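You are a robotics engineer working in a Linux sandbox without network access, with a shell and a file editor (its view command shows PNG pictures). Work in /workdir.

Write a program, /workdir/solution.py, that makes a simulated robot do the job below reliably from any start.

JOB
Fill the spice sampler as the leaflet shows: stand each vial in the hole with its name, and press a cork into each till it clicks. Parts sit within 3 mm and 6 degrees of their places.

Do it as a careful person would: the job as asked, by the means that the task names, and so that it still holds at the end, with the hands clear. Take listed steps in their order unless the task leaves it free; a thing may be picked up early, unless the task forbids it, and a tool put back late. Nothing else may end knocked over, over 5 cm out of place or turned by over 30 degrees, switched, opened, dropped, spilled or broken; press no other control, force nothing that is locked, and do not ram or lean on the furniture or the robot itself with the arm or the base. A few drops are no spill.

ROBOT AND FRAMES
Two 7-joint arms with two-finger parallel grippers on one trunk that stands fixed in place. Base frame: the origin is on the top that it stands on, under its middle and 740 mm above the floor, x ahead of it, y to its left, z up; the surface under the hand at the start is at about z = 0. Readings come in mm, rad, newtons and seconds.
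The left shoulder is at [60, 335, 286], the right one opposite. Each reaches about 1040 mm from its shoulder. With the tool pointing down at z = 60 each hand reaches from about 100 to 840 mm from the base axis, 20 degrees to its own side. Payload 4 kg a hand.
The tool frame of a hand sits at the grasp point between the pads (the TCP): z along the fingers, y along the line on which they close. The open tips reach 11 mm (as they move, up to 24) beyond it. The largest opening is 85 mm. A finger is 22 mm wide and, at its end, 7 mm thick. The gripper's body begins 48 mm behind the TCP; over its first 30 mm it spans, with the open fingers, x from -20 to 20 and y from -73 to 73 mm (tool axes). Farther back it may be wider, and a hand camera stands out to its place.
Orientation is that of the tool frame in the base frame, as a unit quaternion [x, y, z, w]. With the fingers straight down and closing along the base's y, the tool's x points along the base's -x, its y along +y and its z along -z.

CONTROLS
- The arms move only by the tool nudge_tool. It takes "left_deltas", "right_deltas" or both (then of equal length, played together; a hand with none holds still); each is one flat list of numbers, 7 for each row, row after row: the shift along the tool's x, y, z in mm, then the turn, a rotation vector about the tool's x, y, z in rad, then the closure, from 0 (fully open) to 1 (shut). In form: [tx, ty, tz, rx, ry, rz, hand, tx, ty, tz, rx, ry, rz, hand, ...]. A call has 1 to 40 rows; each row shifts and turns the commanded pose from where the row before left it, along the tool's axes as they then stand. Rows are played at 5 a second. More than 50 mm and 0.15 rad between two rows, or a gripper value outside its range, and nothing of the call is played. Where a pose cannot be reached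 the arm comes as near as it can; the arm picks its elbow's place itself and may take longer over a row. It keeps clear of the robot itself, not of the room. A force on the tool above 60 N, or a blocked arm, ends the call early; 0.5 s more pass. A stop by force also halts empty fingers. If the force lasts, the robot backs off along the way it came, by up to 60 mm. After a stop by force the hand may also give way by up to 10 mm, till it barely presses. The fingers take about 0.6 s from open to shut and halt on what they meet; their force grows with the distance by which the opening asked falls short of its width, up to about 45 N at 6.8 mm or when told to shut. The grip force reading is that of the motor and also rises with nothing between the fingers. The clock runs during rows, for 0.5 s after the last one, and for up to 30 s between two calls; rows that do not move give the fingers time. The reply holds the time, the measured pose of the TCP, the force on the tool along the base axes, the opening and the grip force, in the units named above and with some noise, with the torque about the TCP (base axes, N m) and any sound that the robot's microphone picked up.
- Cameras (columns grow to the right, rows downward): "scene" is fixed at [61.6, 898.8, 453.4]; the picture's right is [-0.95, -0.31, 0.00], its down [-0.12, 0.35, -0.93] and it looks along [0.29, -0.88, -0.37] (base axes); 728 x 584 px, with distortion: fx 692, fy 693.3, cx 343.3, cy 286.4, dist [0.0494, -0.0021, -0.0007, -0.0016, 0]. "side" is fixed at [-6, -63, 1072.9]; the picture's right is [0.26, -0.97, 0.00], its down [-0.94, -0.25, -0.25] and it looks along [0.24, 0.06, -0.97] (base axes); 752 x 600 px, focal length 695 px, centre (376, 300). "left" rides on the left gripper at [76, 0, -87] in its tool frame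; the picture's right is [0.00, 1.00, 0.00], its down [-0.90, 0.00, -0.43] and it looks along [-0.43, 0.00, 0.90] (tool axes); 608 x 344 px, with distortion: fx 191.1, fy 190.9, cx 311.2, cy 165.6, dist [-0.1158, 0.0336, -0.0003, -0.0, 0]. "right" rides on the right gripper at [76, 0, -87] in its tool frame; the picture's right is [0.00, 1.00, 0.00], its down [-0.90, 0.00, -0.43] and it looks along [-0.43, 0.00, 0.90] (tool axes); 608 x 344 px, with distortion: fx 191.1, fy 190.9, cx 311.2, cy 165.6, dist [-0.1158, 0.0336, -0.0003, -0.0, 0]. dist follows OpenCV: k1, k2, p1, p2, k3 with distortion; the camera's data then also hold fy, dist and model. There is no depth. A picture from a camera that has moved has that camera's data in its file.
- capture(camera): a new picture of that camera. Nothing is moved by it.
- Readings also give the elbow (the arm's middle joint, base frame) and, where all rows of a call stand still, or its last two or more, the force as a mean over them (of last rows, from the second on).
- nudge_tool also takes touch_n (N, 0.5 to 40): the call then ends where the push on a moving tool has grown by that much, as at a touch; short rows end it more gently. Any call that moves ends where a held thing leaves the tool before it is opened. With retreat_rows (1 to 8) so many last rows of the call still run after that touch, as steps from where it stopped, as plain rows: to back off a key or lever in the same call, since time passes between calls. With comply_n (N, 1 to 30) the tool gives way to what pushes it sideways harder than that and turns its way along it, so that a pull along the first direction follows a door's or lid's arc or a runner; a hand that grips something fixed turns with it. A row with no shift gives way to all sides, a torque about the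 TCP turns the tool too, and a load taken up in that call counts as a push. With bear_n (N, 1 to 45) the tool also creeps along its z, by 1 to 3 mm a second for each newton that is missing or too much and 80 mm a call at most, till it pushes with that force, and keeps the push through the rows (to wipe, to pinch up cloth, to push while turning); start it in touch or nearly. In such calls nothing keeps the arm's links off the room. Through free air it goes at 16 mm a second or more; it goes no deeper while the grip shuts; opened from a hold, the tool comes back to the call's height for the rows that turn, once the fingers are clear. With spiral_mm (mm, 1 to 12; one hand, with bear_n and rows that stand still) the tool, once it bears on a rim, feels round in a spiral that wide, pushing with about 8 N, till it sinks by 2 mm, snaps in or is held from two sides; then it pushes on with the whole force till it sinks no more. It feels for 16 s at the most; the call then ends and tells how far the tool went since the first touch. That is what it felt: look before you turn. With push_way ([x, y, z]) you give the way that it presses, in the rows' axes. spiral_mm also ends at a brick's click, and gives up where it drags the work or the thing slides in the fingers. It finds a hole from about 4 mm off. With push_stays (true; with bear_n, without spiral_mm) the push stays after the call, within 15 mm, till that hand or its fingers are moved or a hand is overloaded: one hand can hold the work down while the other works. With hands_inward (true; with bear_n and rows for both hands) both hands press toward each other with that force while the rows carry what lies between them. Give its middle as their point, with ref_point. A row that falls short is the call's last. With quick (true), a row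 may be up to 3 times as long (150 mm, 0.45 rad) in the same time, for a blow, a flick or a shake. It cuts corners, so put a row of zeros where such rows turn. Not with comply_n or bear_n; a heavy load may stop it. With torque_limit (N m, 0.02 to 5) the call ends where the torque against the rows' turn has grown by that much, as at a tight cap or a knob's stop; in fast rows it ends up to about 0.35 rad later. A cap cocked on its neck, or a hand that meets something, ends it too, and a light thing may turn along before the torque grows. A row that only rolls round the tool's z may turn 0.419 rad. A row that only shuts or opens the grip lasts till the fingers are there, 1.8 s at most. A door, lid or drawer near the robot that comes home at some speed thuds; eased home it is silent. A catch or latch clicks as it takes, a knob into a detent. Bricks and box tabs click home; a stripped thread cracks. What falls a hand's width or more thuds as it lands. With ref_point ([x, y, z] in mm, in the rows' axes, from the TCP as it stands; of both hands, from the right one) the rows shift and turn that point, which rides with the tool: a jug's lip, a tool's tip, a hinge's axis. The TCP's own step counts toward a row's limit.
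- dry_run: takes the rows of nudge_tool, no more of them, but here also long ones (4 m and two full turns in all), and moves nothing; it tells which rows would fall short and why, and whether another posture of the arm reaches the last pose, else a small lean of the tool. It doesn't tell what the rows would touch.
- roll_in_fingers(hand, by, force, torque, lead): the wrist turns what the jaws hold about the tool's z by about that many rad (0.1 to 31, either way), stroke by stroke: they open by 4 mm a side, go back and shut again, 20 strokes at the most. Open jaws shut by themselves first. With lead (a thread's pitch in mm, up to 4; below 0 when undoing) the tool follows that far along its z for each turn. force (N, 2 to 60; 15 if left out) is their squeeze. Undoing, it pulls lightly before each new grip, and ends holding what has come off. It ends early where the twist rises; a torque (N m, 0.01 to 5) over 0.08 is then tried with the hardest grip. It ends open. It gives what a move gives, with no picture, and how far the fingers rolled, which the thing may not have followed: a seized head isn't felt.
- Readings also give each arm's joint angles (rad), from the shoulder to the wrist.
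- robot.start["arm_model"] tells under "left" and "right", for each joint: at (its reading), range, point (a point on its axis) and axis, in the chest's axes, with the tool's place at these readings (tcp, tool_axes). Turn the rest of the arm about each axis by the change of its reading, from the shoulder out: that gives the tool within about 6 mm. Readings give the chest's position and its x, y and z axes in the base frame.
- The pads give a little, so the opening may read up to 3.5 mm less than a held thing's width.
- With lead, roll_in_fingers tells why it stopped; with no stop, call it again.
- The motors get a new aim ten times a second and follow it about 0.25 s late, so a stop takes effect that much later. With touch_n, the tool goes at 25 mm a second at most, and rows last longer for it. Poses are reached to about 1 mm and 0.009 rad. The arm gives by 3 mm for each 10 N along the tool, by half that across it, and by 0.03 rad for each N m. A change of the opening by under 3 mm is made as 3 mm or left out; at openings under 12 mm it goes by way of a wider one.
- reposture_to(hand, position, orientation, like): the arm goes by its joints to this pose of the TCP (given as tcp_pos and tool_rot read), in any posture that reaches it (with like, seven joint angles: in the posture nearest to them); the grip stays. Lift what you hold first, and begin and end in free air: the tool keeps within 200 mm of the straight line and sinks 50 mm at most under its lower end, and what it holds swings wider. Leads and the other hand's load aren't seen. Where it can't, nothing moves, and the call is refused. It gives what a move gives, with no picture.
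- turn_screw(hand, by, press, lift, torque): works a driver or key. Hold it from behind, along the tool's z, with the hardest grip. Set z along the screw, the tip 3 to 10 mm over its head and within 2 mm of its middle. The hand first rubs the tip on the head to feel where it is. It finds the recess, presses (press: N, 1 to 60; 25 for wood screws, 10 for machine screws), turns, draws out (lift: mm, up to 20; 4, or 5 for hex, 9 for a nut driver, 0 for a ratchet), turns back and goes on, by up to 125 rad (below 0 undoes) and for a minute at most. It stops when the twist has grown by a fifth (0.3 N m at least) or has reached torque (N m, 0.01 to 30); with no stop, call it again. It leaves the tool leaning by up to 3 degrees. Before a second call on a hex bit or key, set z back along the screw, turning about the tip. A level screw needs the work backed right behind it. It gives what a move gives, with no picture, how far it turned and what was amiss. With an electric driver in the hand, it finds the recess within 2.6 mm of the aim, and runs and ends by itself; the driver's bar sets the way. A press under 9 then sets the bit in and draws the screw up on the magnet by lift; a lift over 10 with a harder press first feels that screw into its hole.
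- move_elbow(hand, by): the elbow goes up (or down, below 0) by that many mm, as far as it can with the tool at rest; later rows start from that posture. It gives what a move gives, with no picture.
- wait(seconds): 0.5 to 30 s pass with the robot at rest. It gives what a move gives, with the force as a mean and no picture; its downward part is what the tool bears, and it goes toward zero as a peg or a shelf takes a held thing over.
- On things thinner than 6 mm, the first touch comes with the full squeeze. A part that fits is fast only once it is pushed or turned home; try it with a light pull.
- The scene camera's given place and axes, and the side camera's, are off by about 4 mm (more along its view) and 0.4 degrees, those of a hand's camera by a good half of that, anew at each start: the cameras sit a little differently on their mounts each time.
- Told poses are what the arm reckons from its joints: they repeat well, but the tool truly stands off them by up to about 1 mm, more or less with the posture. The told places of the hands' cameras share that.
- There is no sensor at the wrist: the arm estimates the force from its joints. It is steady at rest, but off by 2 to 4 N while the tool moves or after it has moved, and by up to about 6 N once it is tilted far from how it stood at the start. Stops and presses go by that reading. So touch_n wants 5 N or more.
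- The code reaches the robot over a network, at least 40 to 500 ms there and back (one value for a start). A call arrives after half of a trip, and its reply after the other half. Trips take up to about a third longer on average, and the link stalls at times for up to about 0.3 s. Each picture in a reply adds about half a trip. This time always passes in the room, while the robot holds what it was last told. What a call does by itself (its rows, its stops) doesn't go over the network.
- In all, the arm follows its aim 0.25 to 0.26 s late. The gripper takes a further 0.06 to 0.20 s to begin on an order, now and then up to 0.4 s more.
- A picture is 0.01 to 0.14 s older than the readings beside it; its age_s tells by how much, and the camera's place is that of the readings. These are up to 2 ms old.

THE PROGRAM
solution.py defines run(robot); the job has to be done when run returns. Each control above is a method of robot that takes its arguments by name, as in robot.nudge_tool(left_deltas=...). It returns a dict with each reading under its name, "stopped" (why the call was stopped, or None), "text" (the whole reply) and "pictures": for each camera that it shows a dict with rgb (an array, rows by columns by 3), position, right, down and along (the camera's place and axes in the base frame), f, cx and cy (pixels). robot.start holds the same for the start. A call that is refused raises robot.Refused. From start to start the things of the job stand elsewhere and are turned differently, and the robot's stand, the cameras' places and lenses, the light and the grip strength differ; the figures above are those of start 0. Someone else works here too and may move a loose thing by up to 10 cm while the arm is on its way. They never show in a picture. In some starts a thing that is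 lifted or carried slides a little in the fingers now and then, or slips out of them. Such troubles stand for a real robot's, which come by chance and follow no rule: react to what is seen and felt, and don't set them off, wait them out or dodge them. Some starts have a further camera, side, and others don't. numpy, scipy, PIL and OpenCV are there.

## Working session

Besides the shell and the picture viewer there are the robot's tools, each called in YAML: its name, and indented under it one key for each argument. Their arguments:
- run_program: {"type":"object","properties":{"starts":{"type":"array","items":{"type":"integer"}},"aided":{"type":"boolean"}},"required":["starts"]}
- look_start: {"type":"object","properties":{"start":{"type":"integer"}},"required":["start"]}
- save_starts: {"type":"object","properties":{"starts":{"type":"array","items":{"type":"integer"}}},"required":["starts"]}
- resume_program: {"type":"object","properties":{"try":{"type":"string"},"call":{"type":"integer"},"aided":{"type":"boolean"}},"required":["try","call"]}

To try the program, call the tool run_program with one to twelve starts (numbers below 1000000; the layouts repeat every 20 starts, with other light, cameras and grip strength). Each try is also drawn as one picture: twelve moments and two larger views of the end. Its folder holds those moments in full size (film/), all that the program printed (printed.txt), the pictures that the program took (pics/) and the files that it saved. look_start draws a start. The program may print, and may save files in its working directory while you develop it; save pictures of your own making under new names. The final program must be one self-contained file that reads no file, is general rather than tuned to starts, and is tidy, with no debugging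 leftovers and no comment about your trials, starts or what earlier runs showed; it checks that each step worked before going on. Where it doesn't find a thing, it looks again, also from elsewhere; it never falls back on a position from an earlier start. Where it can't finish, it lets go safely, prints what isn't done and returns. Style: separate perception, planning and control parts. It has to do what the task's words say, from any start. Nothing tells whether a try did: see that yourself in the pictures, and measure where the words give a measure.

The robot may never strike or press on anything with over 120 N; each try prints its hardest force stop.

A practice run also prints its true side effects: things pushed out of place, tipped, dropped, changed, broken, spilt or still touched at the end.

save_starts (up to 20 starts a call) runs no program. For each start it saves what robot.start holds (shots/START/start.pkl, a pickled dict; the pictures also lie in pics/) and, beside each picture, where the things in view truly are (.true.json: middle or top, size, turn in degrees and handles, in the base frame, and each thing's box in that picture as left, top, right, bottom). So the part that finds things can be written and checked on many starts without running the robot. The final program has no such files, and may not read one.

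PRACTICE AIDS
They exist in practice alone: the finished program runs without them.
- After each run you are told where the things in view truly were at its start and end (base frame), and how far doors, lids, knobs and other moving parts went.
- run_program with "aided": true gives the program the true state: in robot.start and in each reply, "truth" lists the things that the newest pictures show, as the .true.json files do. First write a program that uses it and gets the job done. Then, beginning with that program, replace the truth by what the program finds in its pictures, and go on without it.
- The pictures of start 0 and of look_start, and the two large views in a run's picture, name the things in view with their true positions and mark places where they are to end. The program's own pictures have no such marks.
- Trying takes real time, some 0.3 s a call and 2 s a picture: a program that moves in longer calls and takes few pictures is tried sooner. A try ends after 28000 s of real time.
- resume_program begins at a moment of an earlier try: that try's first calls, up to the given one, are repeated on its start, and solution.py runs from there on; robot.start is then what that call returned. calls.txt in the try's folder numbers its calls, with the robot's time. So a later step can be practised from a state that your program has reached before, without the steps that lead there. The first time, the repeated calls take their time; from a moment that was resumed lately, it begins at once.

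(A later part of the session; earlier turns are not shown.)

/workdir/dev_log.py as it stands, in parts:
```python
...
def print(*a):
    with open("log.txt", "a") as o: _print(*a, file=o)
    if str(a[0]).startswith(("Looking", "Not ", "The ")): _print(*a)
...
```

View /workdir/v/a.png

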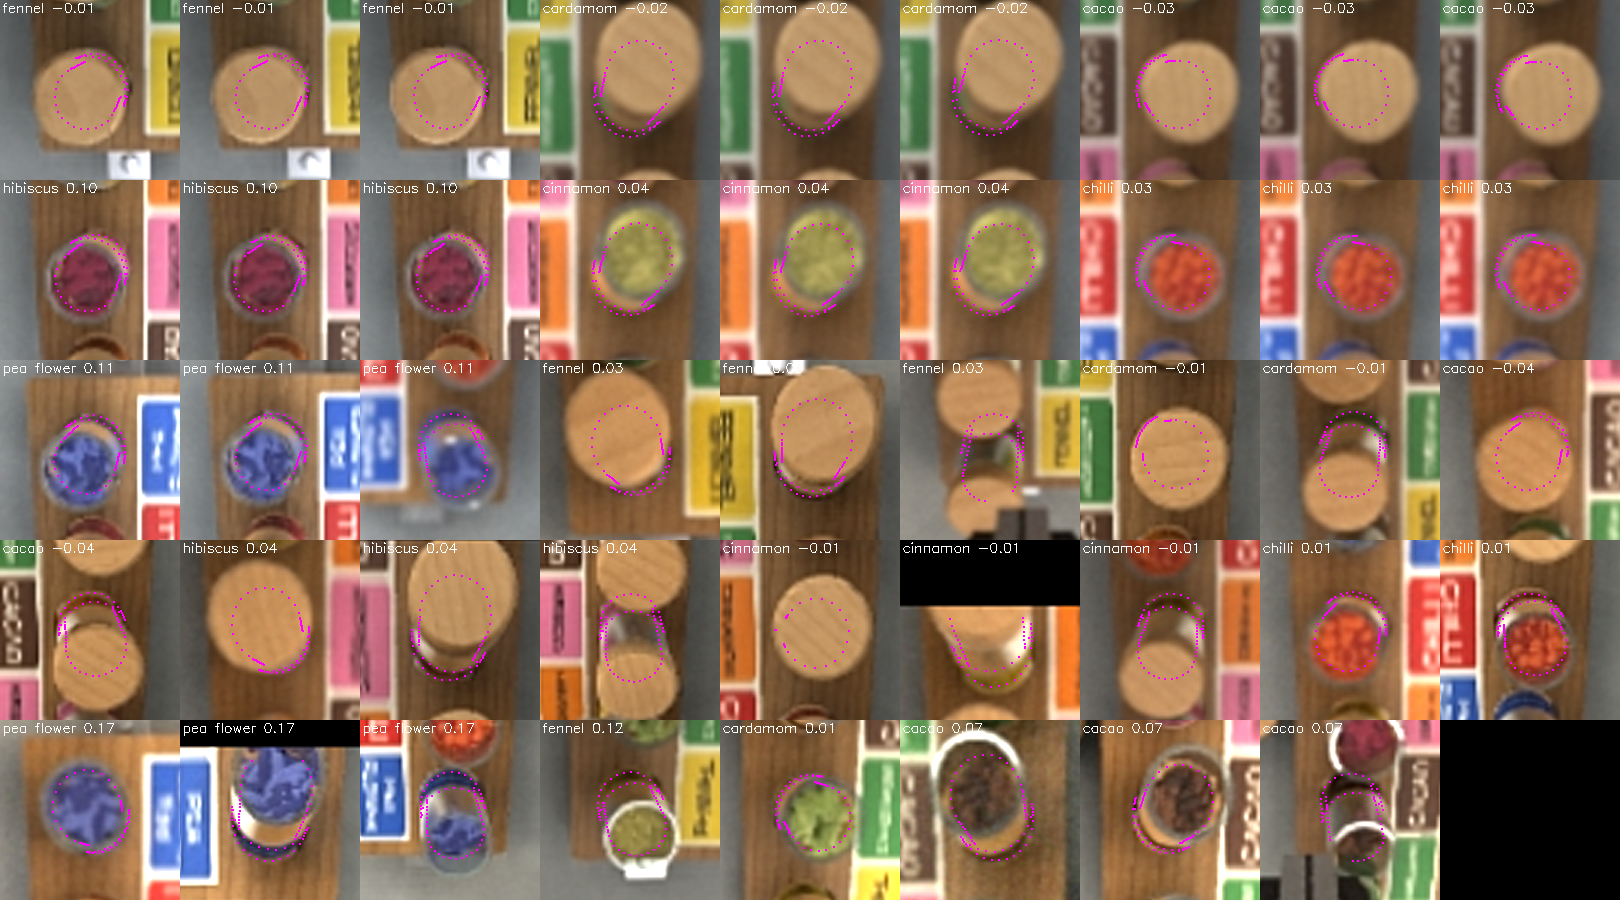

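```bash
cd /workdir && grep -h "feel_to<lower_into" runs/008_start4/log.txt | head -12 | cut -c1-220; python - <<'EOF'
import glob
n=0;miss=0
for f in glob.glob('runs/00[78]_*/log.txt'):
    L=open(f).read().split('\n')
    for a,b in zip(L,L[1:]):
        if 'feel_to<lower_into' in a and 'open_to' in b:
            n+=1
            if 'touch' not in a.lower() and 'push' not in a.lower(): miss+=1; print(f,a[:200])
print(n,miss)
EOF
```

```text
  t=80 n18 l feel_to<lower_into_rack [336.2  52.3 126.1] w30.0 F[0.5, 2.5, -1.3] load [335.7  52.3  45.2] 
  t=81 n19 l feel_to<lower_into_rack [336.1  53.7 119.3] w30.0 F[1.4, -0.4, -1.0] load [335.5  53.7  38.4] 
  t=86 n19 l feel_to<lower_into_rack [335.9  53.7  89. ] w30.0 F[0.8, 1.2, 0.2] load [335.3  53.7   8.1] stopped in row 19 (left hand): the force on the tool changed by as much as was asked; the 
  t=103 n22 l feel_to<lower_into_rack [336.    4.6 126. ] w30.0 F[0.8, 2.7, -0.3] load [336.    4.9  44.9] 
  t=104 n23 l feel_to<lower_into_rack [336.5   5.7 120.7] w30.0 F[0.5, 1.6, -2.2] load [336.5   6.   39.6] 
  t=109 n23 l feel_to<lower_into_rack [336.2   5.3  89.2] w30.0 F[-0.8, 0.8, 1.6] load [336.2   5.6   8.1] stopped in row 19 (left hand): the force on the tool changed by as much as was asked; the 
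  t=137 n26 r feel_to<lower_into_rack [334.9 -43.3 126.4] w29.6 F[0.4, -1.1, -0.1] load [334.8 -43.   44.8] 
  t=138 n27 r feel_to<lower_into_rack [335.6 -42.5 120.3] w29.6 F[0.3, -1.7, 0.4] load [335.5 -42.2  38.7] 
  t=142 n27 r feel_to<lower_into_rack [334.7 -42.8  89.4] w29.6 F[0.6, -0.8, 1.7] load [334.6 -42.5   7.8] stopped in row 20 (right hand): the force on the tool changed by as much as was asked; the
  t=165 n30 r feel_to<lower_into_rack [336.6 -93.5 127.2] w30.0 F[-0.4, -1.3, 0.3] load [336.7 -90.7  45. ] 
  t=166 n31 r feel_to<lower_into_rack [334.8 -92.6 121. ] w30.0 F[0.2, -2.1, 0.8] load [334.9 -89.8  38.8] 
  t=171 n31 r feel_to<lower_into_rack [335.  -92.2  90.5] w30.0 F[0.7, -2.1, 2.0] load [335.1 -89.4   8.3] stopped in row 19 (right hand): the force on the tool changed by as much as was asked; the
runs/008_start16/log.txt   t=88 n19 l feel_to<lower_into_rack [235.7 103.6  88.7] w29.9 F[0.4, 0.1, -0.5] load [235.6 104.1   8. ] stopped in row 18 (left hand): the force on the tool changed by as much as was asked; the 
runs/008_start16/log.txt   t=114 n23 l feel_to<lower_into_rack [237.2  54.6  89.5] w29.9 F[-1.0, -1.7, 0.0] load [235.6  56.    7.8] stopped in row 19 (left hand): the force on the tool changed by as much as was asked; the 
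runs/008_start16/log.txt   t=140 n27 l feel_to<lower_into_rack [232.8   0.3  87.2] w29.7 F[-1.6, -2.8, 1.5] load [235.3   7.6   8. ] stopped in row 19 (left hand): the force on the tool changed by as much as was asked; the 
runs/008_start16/log.txt   t=175 n31 r feel_to<lower_into_rack [233.8 -43.8  89.3] w29.9 F[2.2, 1.8, 0.6] load [234.6 -39.6   7.9] stopped in row 19 (right hand): the force on the tool changed by as much as was asked; the
runs/008_start16/log.txt   t=205 n35 l feel_to<lower_into_rack [233.8 -85.3  88.5] w29.9 F[-0.7, 0.2, 0.4] load [235.5 -87.6   8. ] stopped in row 20 (left hand): the force on the tool changed by as much as was asked; the 
runs/008_start16/log.txt   t=237 n39 r feel_to<lower_into_rack [ 234.8 -134.4   90.3] w29.7 F[3.2, 1.3, -0.2] load [ 235.4 -136.     7.8] stopped in row 19 (right hand): the force on the tool changed by as much as was asked; 
runs/008_start16/log.txt   t=264 n43 r feel_to<lower_into_rack [ 235.6 -181.    89.2] w29.7 F[1.7, -1.1, -0.6] load [ 235.  -184.4    7.9] stopped in row 19 (right hand): the force on the tool changed by as much as was asked;
runs/008_start16/log.txt   t=286 n47 r feel_to<lower_into_rack [235.3 104.2 116.2] w31.5 F[1.8, -0.5, 0.1] load [235.3 104.3  85.4] stopped in row 13 (right hand): the force on the tool changed by as much as was asked; the
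runs/008_start16/log.txt   t=319 n51 r feel_to<lower_into_rack [235.8  56.8 115.9] w31.3 F[1.9, 0.3, 0.7] load [235.4  56.3  85.3] stopped in row 13 (right hand): the force on the tool changed by as much as was asked; the
runs/008_start16/log.txt   t=350 n55 r feel_to<lower_into_rack [235.3   7.8 116.5] w31.3 F[1.6, 1.0, -0.6] load [235.1   7.9  85.1] stopped in row 12 (right hand): the force on the tool changed by as much as was asked; the
runs/008_start16/log.txt   t=391 n59 l feel_to<lower_into_rack [237.3 -37.2 117.7] w31.5 F[-1.4, 0.6, 1.3] load [234.9 -40.9  85.6] stopped in row 12 (left hand): the force on the tool changed by as much as was asked; the 
runs/008_start16/log.txt   t=427 n63 l feel_to<lower_into_rack [236.6 -84.3 117.3] w32.0 F[-0.1, 0.4, -0.6] load [235.5 -88.6  85.2] stopped in row 12 (left hand): the force on the tool changed by as much as was asked; the 
runs/008_start16/log.txt   t=465 n67 r feel_to<lower_into_rack [ 235.7 -135.6  115.8] w31.5 F[1.3, 1.1, -0.1] load [ 235.5 -135.6   85.5] stopped in row 12 (right hand): the force on the tool changed by as much as was asked; 
runs/008_start16/log.txt   t=499 n71 r feel_to<lower_into_rack [ 237.5 -180.3  117.4] w31.5 F[2.1, -1.2, -0.1] load [ 235.4 -184.3   85.3] stopped in row 11 (right hand): the force on the tool changed by as much as was asked;
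runs/008_start7/log.txt   t=96 n19 l feel_to<lower_into_rack [337.8 102.7  89.2] w29.9 F[-0.3, 1.0, -0.8] load [335.6 103.9   7.9] stopped in row 19 (left hand): the force on the tool changed by as much as was asked; the 
runs/008_start7/log.txt   t=121 n23 l feel_to<lower_into_rack [335.3  56.3  89.3] w29.7 F[0.7, -1.8, -2.1] load [335.   56.1   8.1] stopped in row 19 (left hand): the force on the tool changed by as much as was asked; the 
runs/008_start7/log.txt   t=148 n27 l feel_to<lower_into_rack [335.1   8.8  90.9] w29.7 F[-0.5, 0.4, 0.3] load [335.6   9.    7.8] stopped in row 20 (left hand): the force on the tool changed by as much as was asked; the 
runs/008_start7/log.txt   t=183 n31 r feel_to<lower_into_rack [335.4 -40.1  90.2] w29.7 F[-0.5, 0.9, 1.8] load [335.3 -40.2   7.6] stopped in row 19 (right hand): the force on the tool changed by as much as was asked; the
runs/008_start7/log.txt   t=211 n35 r feel_to<lower_into_rack [335.1 -88.6  89.8] w29.7 F[0.7, 0.4, 0.9] load [335.  -88.2   7.8] stopped in row 19 (right hand): the force on the tool changed by as much as was asked; the
runs/008_start7/log.txt   t=242 n39 l feel_to<lower_into_rack [ 335.8 -135.8   88.6] w29.9 F[0.2, 0.2, -0.1] load [ 335.3 -135.9    7.8] stopped in row 19 (left hand): the force on the tool changed by as much as was asked; t
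runs/008_start7/log.txt   t=273 n43 l feel_to<lower_into_rack [ 335.1 -183.9   90.6] w29.7 F[1.7, -0.2, 1.0] load [ 335.5 -183.4    7.8] stopped in row 20 (left hand): the force on the tool changed by as much as was asked; t
runs/008_start7/log.txt   t=303 n47 r feel_to<lower_into_rack [336.2 105.1 117.6] w31.7 F[1.5, 1.8, 0.2] load [335.9 104.9  85.3] stopped in row 11 (right hand): the force on the tool changed by as much as was asked; the
runs/008_start7/log.txt   t=339 n51 r feel_to<lower_into_rack [335.7  57.5 115.5] w31.2 F[1.8, 0.2, 0.2] load [335.4  57.2  85.7] stopped in row 12 (right hand): the force on the tool changed by as much as was asked; the
runs/008_start7/log.txt   t=372 n55 r feel_to<lower_into_rack [334.8   8.6 117.1] w31.7 F[0.9, 0.0, 1.4] load [334.7   8.5  85.2] stopped in row 11 (right hand): the force on the tool changed by as much as was asked; the
runs/008_start7/log.txt   t=412 n59 l feel_to<lower_into_rack [335.2 -40.7 116.4] w31.9 F[-0.8, 0.2, 1.6] load [334.8 -40.1  85.4] stopped in row 11 (left hand): the force on the tool changed by as much as was asked; the 
runs/008_start7/log.txt   t=451 n63 l feel_to<lower_into_rack [338.6 -81.6 113.7] w31.2 F[-1.3, 1.5, 2.2] load [335.  -87.8  84.9] stopped in row 12 (left hand): the force on the tool changed by as much as was asked; the 
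runs/008_start7/log.txt   t=492 n67 r feel_to<lower_into_rack [ 336.5 -134.3  116.7] w31.7 F[0.5, 0.6, 1.4] load [ 335.  -135.7   85.2] stopped in row 11 (right hand): the force on the tool changed by as much as was asked; t
runs/008_start7/log.txt   t=527 n71 r feel_to<lower_into_rack [ 335.3 -183.4  117.4] w31.7 F[1.1, 1.3, -1.9] load [ 335.  -183.7   86.5] heard: snap|stopped in row 12 (right hand): the force on the tool changed by as much as
runs/008_start6/log.txt   t=110 n19 l feel_to<lower_into_rack [289.5 203.   89.2] w29.6 F[-2.2, -0.4, 0.7] load [285.8 203.7   7.9] stopped in row 19 (left hand): the force on the tool changed by as much as was asked; the 
runs/008_start6/log.txt   t=138 n23 l feel_to<lower_into_rack [286.5 155.2  89.6] w29.6 F[-3.3, 0.4, -0.1] load [286.1 156.4   8. ] stopped in row 19 (left hand): the force on the tool changed by as much as was asked; the 
runs/008_start6/log.txt   t=165 n27 l feel_to<lower_into_rack [285.2 106.7  89.2] w29.6 F[-2.8, -0.3, -0.5] load [284.9 107.6   7.8] stopped in row 19 (left hand): the force on the tool changed by as much as was asked; the 
runs/008_start6/log.txt   t=193 n31 l feel_to<lower_into_rack [285.7  58.5  89.8] w29.6 F[-1.7, 0.8, -0.3] load [285.4  59.2   7.8] stopped in row 19 (left hand): the force on the tool changed by as much as was asked; the 
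runs/008_start6/log.txt   t=231 n35 r feel_to<lower_into_rack [284.9  10.9  90. ] w29.6 F[0.3, 0.2, 3.5] load [285.   11.9   8.2] stopped in row 19 (right hand): the force on the tool changed by as much as was asked; the
runs/008_start6/log.txt   t=264 n39 l feel_to<lower_into_rack [284.8 -36.3  89.2] w29.6 F[-0.5, 1.1, -0.7] load [285.  -36.5   8.1] stopped in row 19 (left hand): the force on the tool changed by as much as was asked; the 
runs/008_start6/log.txt   t=298 n43 r feel_to<lower_into_rack [283.7 -84.2  89.7] w30.0 F[0.6, -0.4, 2.9] load [283.9 -84.3   7.9] stopped in row 20 (right hand): the force on the tool changed by as much as was asked; the
runs/008_start6/log.txt   t=330 n47 l feel_to<lower_into_rack [287.6 202.  117. ] w31.9 F[-0.7, -0.4, -0.6] load [285.9 203.8  85.2] stopped in row 11 (left hand): the force on the tool changed by as much as was asked; the 
runs/008_start6/log.txt   t=369 n51 l feel_to<lower_into_rack [286.2 154.4 116.1] w31.9 F[-1.6, 1.0, 0.1] load [285.9 154.9  85.2] stopped in row 11 (left hand): the force on the tool changed by as much as was asked; the 
runs/008_start6/log.txt   t=411 n55 r feel_to<lower_into_rack [286.5 108.2 116.3] w31.5 F[1.3, 0.3, 3.7] load [285.9 107.9  85.5] stopped in row 12 (right hand): the force on the tool changed by as much as was asked; the
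runs/008_start6/log.txt   t=450 n59 r feel_to<lower_into_rack [286.4  61.  116.8] w31.9 F[1.2, 0.5, 4.5] load [285.5  60.   85.5] stopped in row 12 (right hand): the force on the tool changed by as much as was asked; the
runs/008_start6/log.txt   t=489 n63 r feel_to<lower_into_rack [285.2  12.1 116.9] w31.5 F[0.4, 0.0, 1.8] load [285.3  12.3  85.2] stopped in row 11 (right hand): the force on the tool changed by as much as was asked; the
runs/008_start6/log.txt   t=533 n67 l feel_to<lower_into_rack [285.3 -38.2 118.9] w31.2 F[-3.0, 0.3, -0.6] load [285.  -37.2  85.3] stopped in row 12 (left hand): the force on the tool changed by as much as was asked; the 
runs/008_start6/log.txt   t=575 n71 l feel_to<lower_into_rack [287.2 -81.2 116.9] w31.5 F[-2.4, -0.2, 1.5] load [285.2 -84.5  85.5] stopped in row 13 (left hand): the force on the tool changed by as much as was asked; the 
runs/008_start3/log.txt   t=87 n19 l feel_to<lower_into_rack [334.3 104.3  88. ] w30.0 F[-1.0, -0.2, 1.5] load [334.2 104.7   8. ] stopped in row 20 (left hand): the force on the tool changed by as much as was asked; the 
runs/008_start3/log.txt   t=116 n23 r feel_to<lower_into_rack [335.1  56.6  87.8] w30.0 F[-1.1, 0.4, 1.2] load [335.3  56.    8. ] stopped in row 19 (right hand): the force on the tool changed by as much as was asked; the
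runs/008_start3/log.txt   t=140 n27 r feel_to<lower_into_rack [335.    8.2  90.2] w30.0 F[-0.6, -0.9, 2.3] load [334.5   8.3   8.1] stopped in row 20 (right hand): the force on the tool changed by as much as was asked; the
runs/008_start3/log.txt   t=170 n31 l feel_to<lower_into_rack [334.  -39.3  90. ] w30.0 F[0.3, -1.4, 0.4] load [334.7 -40.    8.1] stopped in row 20 (left hand): the force on the tool changed by as much as was asked; the 
runs/008_start3/log.txt   t=198 n35 r feel_to<lower_into_rack [335.  -87.9  91. ] w30.0 F[-0.9, 0.6, 1.9] load [334.7 -87.6   7.9] stopped in row 19 (right hand): the force on the tool changed by as much as was asked; the
runs/008_start3/log.txt   t=229 n39 l feel_to<lower_into_rack [ 335.5 -136.8   91.1] w29.6 F[-0.4, -0.4, 1.9] load [ 334.9 -135.7    8.1] stopped in row 20 (left hand): the force on the tool changed by as much as was asked; 
runs/008_start3/log.txt   t=254 n43 l feel_to<lower_into_rack [ 333.9 -183.    89.6] w30.0 F[-0.8, 0.6, 1.8] load [ 334.3 -184.     8.1] stopped in row 20 (left hand): the force on the tool changed by as much as was asked; t
runs/008_start3/log.txt   t=276 n47 l feel_to<lower_into_rack [335.2 104.3 116.1] w31.6 F[0.4, -0.1, 1.7] load [335.  104.6  85.6] stopped in row 11 (left hand): the force on the tool changed by as much as was asked; the 
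runs/008_start3/log.txt   t=307 n51 l feel_to<lower_into_rack [334.9  55.  115.8] w31.6 F[-0.2, -1.2, 1.3] load [334.6  55.7  85.2] stopped in row 12 (left hand): the force on the tool changed by as much as was asked; the 
runs/008_start3/log.txt   t=343 n55 l feel_to<lower_into_rack [334.4   7.2 116.1] w31.6 F[0.3, -0.7, 2.1] load [334.3   7.6  85.7] stopped in row 11 (left hand): the force on the tool changed by as much as was asked; the 
runs/008_start3/log.txt   t=414 n70 r feel_to<lower_into_rack [334.4 -39.8 115.7] w31.6 F[-1.0, -0.3, 1.6] load [334.4 -39.8  85. ] stopped in row 10 (right hand): the force on the tool changed by as much as was asked; the
runs/008_start3/log.txt   t=446 n74 r feel_to<lower_into_rack [334.6 -88.8 117.7] w31.2 F[-1.9, 0.2, 0.0] load [334.8 -88.4  86.3] stopped in row 10 (right hand): the force on the tool changed by as much as was asked; the
runs/008_start3/log.txt   t=479 n78 r feel_to<lower_into_rack [ 337.9 -131.   116.3] w32.0 F[-1.0, 0.4, 1.3] load [ 335.3 -135.6   85.2] stopped in row 12 (right hand): the force on the tool changed by as much as was asked; 
runs/008_start3/log.txt   t=513 n82 r feel_to<lower_into_rack [ 336.5 -180.6  116.7] w31.2 F[-1.1, 0.1, 3.0] load [ 334.3 -184.2   85.3] stopped in row 11 (right hand): the force on the tool changed by as much as was asked; 
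runs/008_start5/log.txt   t=101 n19 l feel_to<lower_into_rack [283.8  54.   90.3] w29.6 F[-1.0, -0.1, 3.6] load [284.7  53.2   7.9] stopped in row 19 (left hand): the force on the tool changed by as much as was asked; the 
runs/008_start5/log.txt   t=129 n23 l feel_to<lower_into_rack [283.4   6.2  89.5] w29.6 F[-0.6, 0.6, 2.5] load [283.5   5.6   7.9] stopped in row 20 (left hand): the force on the tool changed by as much as was asked; the 
runs/008_start5/log.txt   t=156 n27 l feel_to<lower_into_rack [284.2 -42.7  89.7] w29.6 F[1.2, -0.8, 2.8] load [284.3 -42.1   7.9] stopped in row 19 (left hand): the force on the tool changed by as much as was asked; the 
runs/008_start5/log.txt   t=192 n31 r feel_to<lower_into_rack [285.1 -89.1  88.9] w30.0 F[-1.4, -1.1, 0.7] load [285.  -90.1   8.4] stopped in row 20 (right hand): the force on the tool changed by as much as was asked; the
< truncated lines 73-110 >
... n27 l feel_to<lower_into_rack [336.8  57.7  89.8] w29.9 F[-1.4, 2.1, 3.0] load [336.4  58.4   7.7] stopped in row 19 (left hand): the force on the tool changed by as much as was asked; the 
runs/008_start2/log.txt   t=197 n31 r feel_to<lower_into_rack [335.5   9.5  90. ] w29.6 F[-0.7, 0.1, 1.3] load [335.4   9.5   8. ] stopped in row 20 (right hand): the force on the tool changed by as much as was asked; the
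runs/008_start2/log.txt   t=230 n35 l feel_to<lower_into_rack [336.7 -38.7  89.3] w29.6 F[-0.1, 1.5, 1.5] load [336.6 -37.8   8. ] stopped in row 19 (left hand): the force on the tool changed by as much as was asked; the 
runs/008_start2/log.txt   t=261 n39 l feel_to<lower_into_rack [336.2 -83.3  90.5] w29.9 F[0.9, 2.3, 1.5] load [336.1 -86.3   8.3] stopped in row 19 (left hand): the force on the tool changed by as much as was asked; the 
runs/008_start2/log.txt   t=291 n43 l feel_to<lower_into_rack [ 335.7 -133.8   88.3] w29.6 F[-1.0, 1.9, 2.5] load [ 335.6 -134.4    7.8] stopped in row 20 (left hand): the force on the tool changed by as much as was asked; t
runs/008_start2/log.txt   t=317 n47 l feel_to<lower_into_rack [335.9 153.7 117.5] w31.6 F[0.5, 0.5, 2.6] load [336.1 153.6  85.4] stopped in row 12 (left hand): the force on the tool changed by as much as was asked; the 
runs/008_start2/log.txt   t=401 n62 r feel_to<lower_into_rack [335.  105.1 117.1] w31.6 F[-0.7, -1.2, 2.2] load [335.6 105.9  85. ] stopped in row 11 (right hand): the force on the tool changed by as much as was asked; the
runs/008_start2/log.txt   t=439 n66 r feel_to<lower_into_rack [337.   59.1 118.3] w31.3 F[-0.9, -0.4, 1.1] load [336.5  58.5  85.5] stopped in row 12 (right hand): the force on the tool changed by as much as was asked; the
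runs/008_start2/log.txt   t=483 n70 l feel_to<lower_into_rack [337.    7.9 116.8] w31.6 F[-0.5, -0.3, 0.3] load [336.1   9.6  85. ] stopped in row 12 (left hand): the force on the tool changed by as much as was asked; the 
runs/008_start2/log.txt   t=526 n74 r feel_to<lower_into_rack [336.1 -37.3 117.2] w31.3 F[-1.4, 1.1, 1.8] load [336.  -37.2  85.8] stopped in row 12 (right hand): the force on the tool changed by as much as was asked; the
runs/008_start2/log.txt   t=564 n78 r feel_to<lower_into_rack [334.7 -87.1 117.2] w31.9 F[-1.5, -0.5, -0.1] load [336.  -85.9  85.4] stopped in row 10 (right hand): the force on the tool changed by as much as was asked; the
runs/008_start2/log.txt   t=601 n82 r feel_to<lower_into_rack [ 335.2 -134.5  116.2] w31.9 F[-1.8, -0.6, 0.1] load [ 336.1 -133.6   85.2] stopped in row 10 (right hand): the force on the tool changed by as much as was asked;
runs/008_start11/log.txt   t=112 n19 l feel_to<lower_into_rack [336.9 202.9  89.8] w30.0 F[-3.0, -0.1, 2.4] load [334.6 202.9   8.2] stopped in row 19 (left hand): the force on the tool changed by as much as was asked; the 
runs/008_start11/log.txt   t=147 n23 r feel_to<lower_into_rack [335.6 157.4  88.4] w30.0 F[-1.0, -0.9, 2.3] load [335.  155.9   7.7] stopped in row 20 (right hand): the force on the tool changed by as much as was asked; the
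runs/008_start11/log.txt   t=182 n27 l feel_to<lower_into_rack [335.5 106.   89. ] w30.0 F[-1.1, 1.2, 1.0] load [334.9 107.3   8.2] stopped in row 18 (left hand): the force on the tool changed by as much as was asked; the 
runs/008_start11/log.txt   t=219 n31 r feel_to<lower_into_rack [335.9  57.7  88.1] w30.0 F[-1.5, -0.1, 2.5] load [334.3  60.4   8.1] stopped in row 19 (right hand): the force on the tool changed by as much as was asked; the
runs/008_start11/log.txt   t=252 n35 r feel_to<lower_into_rack [334.4  11.9  92.1] w29.6 F[0.9, -2.1, 0.4] load [334.3  11.9   9.6] stopped in row 18 (right hand): the force on the tool changed by as much as was asked; the
runs/008_start11/log.txt   t=287 n39 l feel_to<lower_into_rack [333.7 -37.5  89.7] w29.6 F[-2.0, 0.6, 1.6] load [333.5 -36.9   7.8] stopped in row 19 (left hand): the force on the tool changed by as much as was asked; the 
runs/008_start11/log.txt   t=316 n43 l feel_to<lower_into_rack [333.9 -83.7  89.2] w30.0 F[-1.1, -0.1, 1.6] load [333.6 -84.2   8.2] stopped in row 19 (left hand): the force on the tool changed by as much as was asked; the 
runs/008_start11/log.txt   t=344 n47 l feel_to<lower_into_rack [334.9 203.7 117.2] w31.6 F[-3.1, -1.7, 0.8] load [334.9 203.8  85.2] stopped in row 12 (left hand): the force on the tool changed by as much as was asked; the 
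runs/008_start11/log.txt   t=383 n51 l feel_to<lower_into_rack [334.4 155.2 115.7] w31.2 F[-1.5, -0.2, 2.9] load [334.8 154.7  85.1] stopped in row 11 (left hand): the force on the tool changed by as much as was asked; the 
runs/008_start11/log.txt   t=424 n55 l feel_to<lower_into_rack [334.2 106.9 116. ] w31.6 F[-2.0, -0.8, 1.6] load [334.2 107.   85. ] stopped in row 10 (left hand): the force on the tool changed by as much as was asked; the 
runs/008_start11/log.txt   t=465 n59 r feel_to<lower_into_rack [334.3  58.6 117.4] w31.2 F[-0.5, -1.1, 1.9] load [335.4  59.7  86.9] stopped in row 11 (right hand): the force on the tool changed by as much as was asked; the
runs/008_start11/log.txt   t=511 n63 l feel_to<lower_into_rack [334.7   9.2 118.6] w31.2 F[-0.7, 0.0, 3.1] load [334.2  10.   86.2] stopped in row 11 (left hand): the force on the tool changed by as much as was asked; the 
runs/008_start11/log.txt   t=556 n67 r feel_to<lower_into_rack [335.1 -36.3 117. ] w31.2 F[-1.2, 0.0, 1.3] load [334.8 -36.7  85.4] stopped in row 11 (right hand): the force on the tool changed by as much as was asked; the
runs/008_start11/log.txt   t=596 n71 r feel_to<lower_into_rack [334.3 -83.2 118.2] w31.2 F[-0.9, -0.4, 1.4] load [334.3 -84.2  85.5] stopped in row 11 (right hand): the force on the tool changed by as much as was asked; the
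runs/008_start14/log.txt   t=86 n19 l feel_to<lower_into_rack [236.3 102.9  88.2] w30.0 F[0.4, 0.5, 0.7] load [235.6 103.7   8.1] head pan, tilt: [-0.012, 1.103]|stopped in row 19 (left hand): the force on the tool changed by
runs/008_start14/log.txt   t=116 n23 r feel_to<lower_into_rack [234.6  56.3  89.5] w30.0 F[-0.6, 0.2, 0.9] load [234.5  56.    7.9] head pan, tilt: [-0.012, 1.103]|stopped in row 19 (right hand): the force on the tool changed
runs/008_start14/log.txt   t=145 n27 l feel_to<lower_into_rack [235.8   5.2  89.8] w30.0 F[0.0, 1.4, 1.6] load [234.9   7.3   8.1] head pan, tilt: [-0.012, 1.103]|stopped in row 19 (left hand): the force on the tool changed b
runs/008_start14/log.txt   t=176 n31 r feel_to<lower_into_rack [236.  -43.1  87.8] w29.6 F[-1.2, 0.0, 2.0] load [234.4 -39.9   7.9] head pan, tilt: [-0.012, 1.103]|stopped in row 19 (right hand): the force on the tool changed
runs/008_start14/log.txt   t=204 n35 r feel_to<lower_into_rack [234.9 -88.3  89.4] w29.6 F[0.0, 0.3, 2.7] load [234.9 -88.3   8. ] head pan, tilt: [-0.012, 1.103]|stopped in row 19 (right hand): the force on the tool changed 
runs/008_start14/log.txt   t=234 n39 l feel_to<lower_into_rack [ 235.3 -134.7   90.1] w29.6 F[0.3, -0.3, 0.1] load [ 235.3 -137.4    8.3] head pan, tilt: [-0.012, 1.103]|stopped in row 20 (left hand): the force on the tool ch
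runs/008_start14/log.txt   t=261 n43 l feel_to<lower_into_rack [ 235.2 -185.    90.1] w29.6 F[0.2, 1.1, 2.2] load [ 235.1 -184.8    7.9] head pan, tilt: [-0.012, 1.103]|stopped in row 19 (left hand): the force on the tool cha
runs/008_start14/log.txt   t=283 n47 l feel_to<lower_into_rack [235.7 102.7 117.2] w32.0 F[-0.1, 0.6, 2.0] load [235.8 102.6  85.4] head pan, tilt: [-0.012, 1.103]|stopped in row 11 (left hand): the force on the tool changed 
runs/008_start14/log.txt   t=319 n51 r feel_to<lower_into_rack [235.6  55.5 117.7] w31.6 F[-1.0, -0.4, 2.9] load [235.9  55.9  85.9] head pan, tilt: [-0.012, 1.103]|stopped in row 11 (right hand): the force on the tool change
runs/008_start14/log.txt   t=355 n55 l feel_to<lower_into_rack [237.    5.1 115. ] w31.6 F[0.4, 0.2, 1.5] load [235.9   6.4  85.5] head pan, tilt: [-0.012, 1.103]|stopped in row 12 (left hand): the force on the tool changed b
runs/008_start14/log.txt   t=388 n59 l feel_to<lower_into_rack [235.4 -37.6 117. ] w31.2 F[-0.4, 0.8, 1.1] load [236.4 -41.2  85.2] head pan, tilt: [-0.012, 1.103]|stopped in row 12 (left hand): the force on the tool changed 
runs/008_start14/log.txt   t=424 n63 r feel_to<lower_into_rack [234.9 -87.8 117.9] w32.0 F[0.3, -0.1, 3.0] load [234.8 -87.9  85.6] head pan, tilt: [-0.012, 1.103]|stopped in row 11 (right hand): the force on the tool changed
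runs/008_start14/log.txt   t=457 n67 r feel_to<lower_into_rack [ 234.9 -135.1  114.9] w31.6 F[0.2, 0.3, 1.3] load [ 234.4 -136.5   85.5] head pan, tilt: [-0.012, 1.103]|stopped in row 11 (right hand): the force on the tool ch
runs/008_start14/log.txt   t=492 n71 r feel_to<lower_into_rack [ 235.1 -180.   117.1] w31.2 F[-0.2, 0.9, 2.1] load [ 235.1 -184.3   85.3] head pan, tilt: [-0.012, 1.103]|stopped in row 12 (right hand): the force on the tool c
runs/008_start4/log.txt   t=86 n19 l feel_to<lower_into_rack [335.9  53.7  89. ] w30.0 F[0.8, 1.2, 0.2] load [335.3  53.7   8.1] stopped in row 19 (left hand): the force on the tool changed by as much as was asked; the 
runs/008_start4/log.txt   t=109 n23 l feel_to<lower_into_rack [336.2   5.3  89.2] w30.0 F[-0.8, 0.8, 1.6] load [336.2   5.6   8.1] stopped in row 19 (left hand): the force on the tool changed by as much as was asked; the 
runs/008_start4/log.txt   t=142 n27 r feel_to<lower_into_rack [334.7 -42.8  89.4] w29.6 F[0.6, -0.8, 1.7] load [334.6 -42.5   7.8] stopped in row 20 (right hand): the force on the tool changed by as much as was asked; the
runs/008_start4/log.txt   t=171 n31 r feel_to<lower_into_rack [335.  -92.2  90.5] w30.0 F[0.7, -2.1, 2.0] load [335.1 -89.4   8.3] stopped in row 19 (right hand): the force on the tool changed by as much as was asked; the
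runs/008_start4/log.txt   t=194 n35 r feel_to<lower_into_rack [ 334.3 -138.9   88.9] w30.0 F[0.2, -1.3, 1.1] load [ 334.6 -138.1    7.8] stopped in row 19 (right hand): the force on the tool changed by as much as was asked; 
runs/008_start4/log.txt   t=220 n39 r feel_to<lower_into_rack [ 334.3 -185.9   89.5] w29.6 F[-0.2, -1.9, 1.3] load [ 334.5 -185.7    8. ] stopped in row 19 (right hand): the force on the tool changed by as much as was asked;
runs/008_start4/log.txt   t=246 n43 r feel_to<lower_into_rack [ 335.3 -234.    89.3] w30.0 F[0.4, -0.8, 1.5] load [ 335.1 -234.2    7.8] stopped in row 19 (right hand): the force on the tool changed by as much as was asked; 
runs/008_start4/log.txt   t=272 n47 l feel_to<lower_into_rack [337.   53.1 118. ] w31.3 F[0.4, 0.5, 0.2] load [337.1  53.2  88.1] stopped in row 10 (left hand): the force on the tool changed by as much as was asked; the 
runs/008_start4/log.txt   t=308 n51 r feel_to<lower_into_rack [335.1   5.9 116.9] w31.3 F[-1.2, -1.6, 1.6] load [334.9   5.7  85.5] stopped in row 12 (right hand): the force on the tool changed by as much as was asked; the
runs/008_start4/log.txt   t=340 n55 r feel_to<lower_into_rack [334.9 -42.  117. ] w31.5 F[-0.7, -0.5, 1.2] load [334.9 -42.1  85.6] stopped in row 11 (right hand): the force on the tool changed by as much as was asked; the
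runs/008_start4/log.txt   t=379 n59 l feel_to<lower_into_rack [335.3 -87.6 116. ] w31.3 F[-2.0, 0.1, -0.5] load [336.4 -90.9  85.8] stopped in row 13 (left hand): the force on the tool changed by as much as was asked; the 
runs/008_start4/log.txt   t=417 n63 r feel_to<lower_into_rack [ 335.3 -138.8  115.1] w31.5 F[0.2, -0.7, 1.0] load [ 335.9 -138.3   85.4] stopped in row 10 (right hand): the force on the tool changed by as much as was asked; 
runs/008_start4/log.txt   t=451 n67 r feel_to<lower_into_rack [ 334.6 -186.   117.3] w31.9 F[0.7, -1.1, 1.6] load [ 334.6 -186.4   85.5] stopped in row 11 (right hand): the force on the tool changed by as much as was asked; 
runs/008_start4/log.txt   t=485 n71 r feel_to<lower_into_rack [ 332.9 -236.5  116.7] w31.5 F[-1.0, -0.9, 1.4] load [ 334.4 -233.7   85.4] stopped in row 10 (right hand): the force on the tool changed by as much as was asked;
runs/008_start9/log.txt   t=90 n19 l feel_to<lower_into_rack [335.3 104.6  89.4] w30.0 F[-0.3, 2.4, 2.1] load [335.2 104.1   8. ] stopped in row 19 (left hand): the force on the tool changed by as much as was asked; the 
runs/008_start9/log.txt   t=116 n23 l feel_to<lower_into_rack [335.4  54.8  92. ] w30.0 F[-1.3, 2.4, 2.4] load [334.4  56.6   7.9] stopped in row 19 (left hand): the force on the tool changed by as much as was asked; the 
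runs/008_start9/log.txt   t=141 n27 l feel_to<lower_into_rack [334.7   8.8  89.4] w30.0 F[-1.0, 2.2, 0.8] load [335.    8.6   8. ] stopped in row 20 (left hand): the force on the tool changed by as much as was asked; the 
runs/008_start9/log.txt   t=216 n35 r feel_to<lower_into_rack [334.4 -90.8  88.9] w30.0 F[-1.4, 0.9, 0.9] load [335.2 -88.4   8. ] stopped in row 19 (right hand): the force on the tool changed by as much as was asked; the
runs/008_start9/log.txt   t=246 n39 l feel_to<lower_into_rack [ 334.4 -134.7   88. ] w30.0 F[0.8, 1.8, 1.6] load [ 334.9 -135.7    8. ] stopped in row 20 (left hand): the force on the tool changed by as much as was asked; th
runs/008_start9/log.txt   t=274 n43 l feel_to<lower_into_rack [ 334.9 -183.9   93.3] w29.6 F[-1.3, 2.9, 1.3] load [ 334.4 -183.6   11.3] stopped in row 18 (left hand): the force on the tool changed by as much as was asked; t
runs/008_start9/log.txt   t=303 n47 r feel_to<lower_into_rack [335.3 105.1 117.5] w31.2 F[-2.4, 0.1, 1.7] load [335.2 105.1  84.7] stopped in row 12 (right hand): the force on the tool changed by as much as was asked; the
runs/008_start9/log.txt   t=340 n51 l feel_to<lower_into_rack [334.   56.  117.7] w31.2 F[1.0, 1.2, 1.7] load [334.8  55.6  86.4] stopped in row 12 (left hand): the force on the tool changed by as much as was asked; the 
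runs/008_start9/log.txt   t=380 n55 r feel_to<lower_into_rack [334.9   8.  117.3] w31.6 F[-1.3, 0.9, 1.4] load [334.9   8.3  85.4] stopped in row 12 (right hand): the force on the tool changed by as much as was asked; the
runs/008_start9/log.txt   t=424 n59 l feel_to<lower_into_rack [336.  -37.3 115. ] w31.2 F[-0.7, 2.3, 2.3] load [335.  -39.4  84.8] stopped in row 13 (left hand): the force on the tool changed by as much as was asked; the 
runs/008_start9/log.txt   t=462 n63 r feel_to<lower_into_rack [335.2 -88.2 115. ] w31.6 F[-2.2, 1.1, 1.9] load [335.5 -87.5  85.4] stopped in row 11 (right hand): the force on the tool changed by as much as was asked; the
runs/008_start9/log.txt   t=497 n67 r feel_to<lower_into_rack [ 334.8 -135.7  116.8] w31.6 F[-1.8, 1.6, 1.5] load [ 334.6 -135.9   85.1] stopped in row 11 (right hand): the force on the tool changed by as much as was asked; 
runs/008_start9/log.txt   t=534 n71 l feel_to<lower_into_rack [ 334.3 -183.1  117.8] w31.6 F[-0.9, 3.4, 1.3] load [ 334.3 -183.4   85.3] stopped in row 12 (left hand): the force on the tool changed by as much as was asked; t
164 164
```

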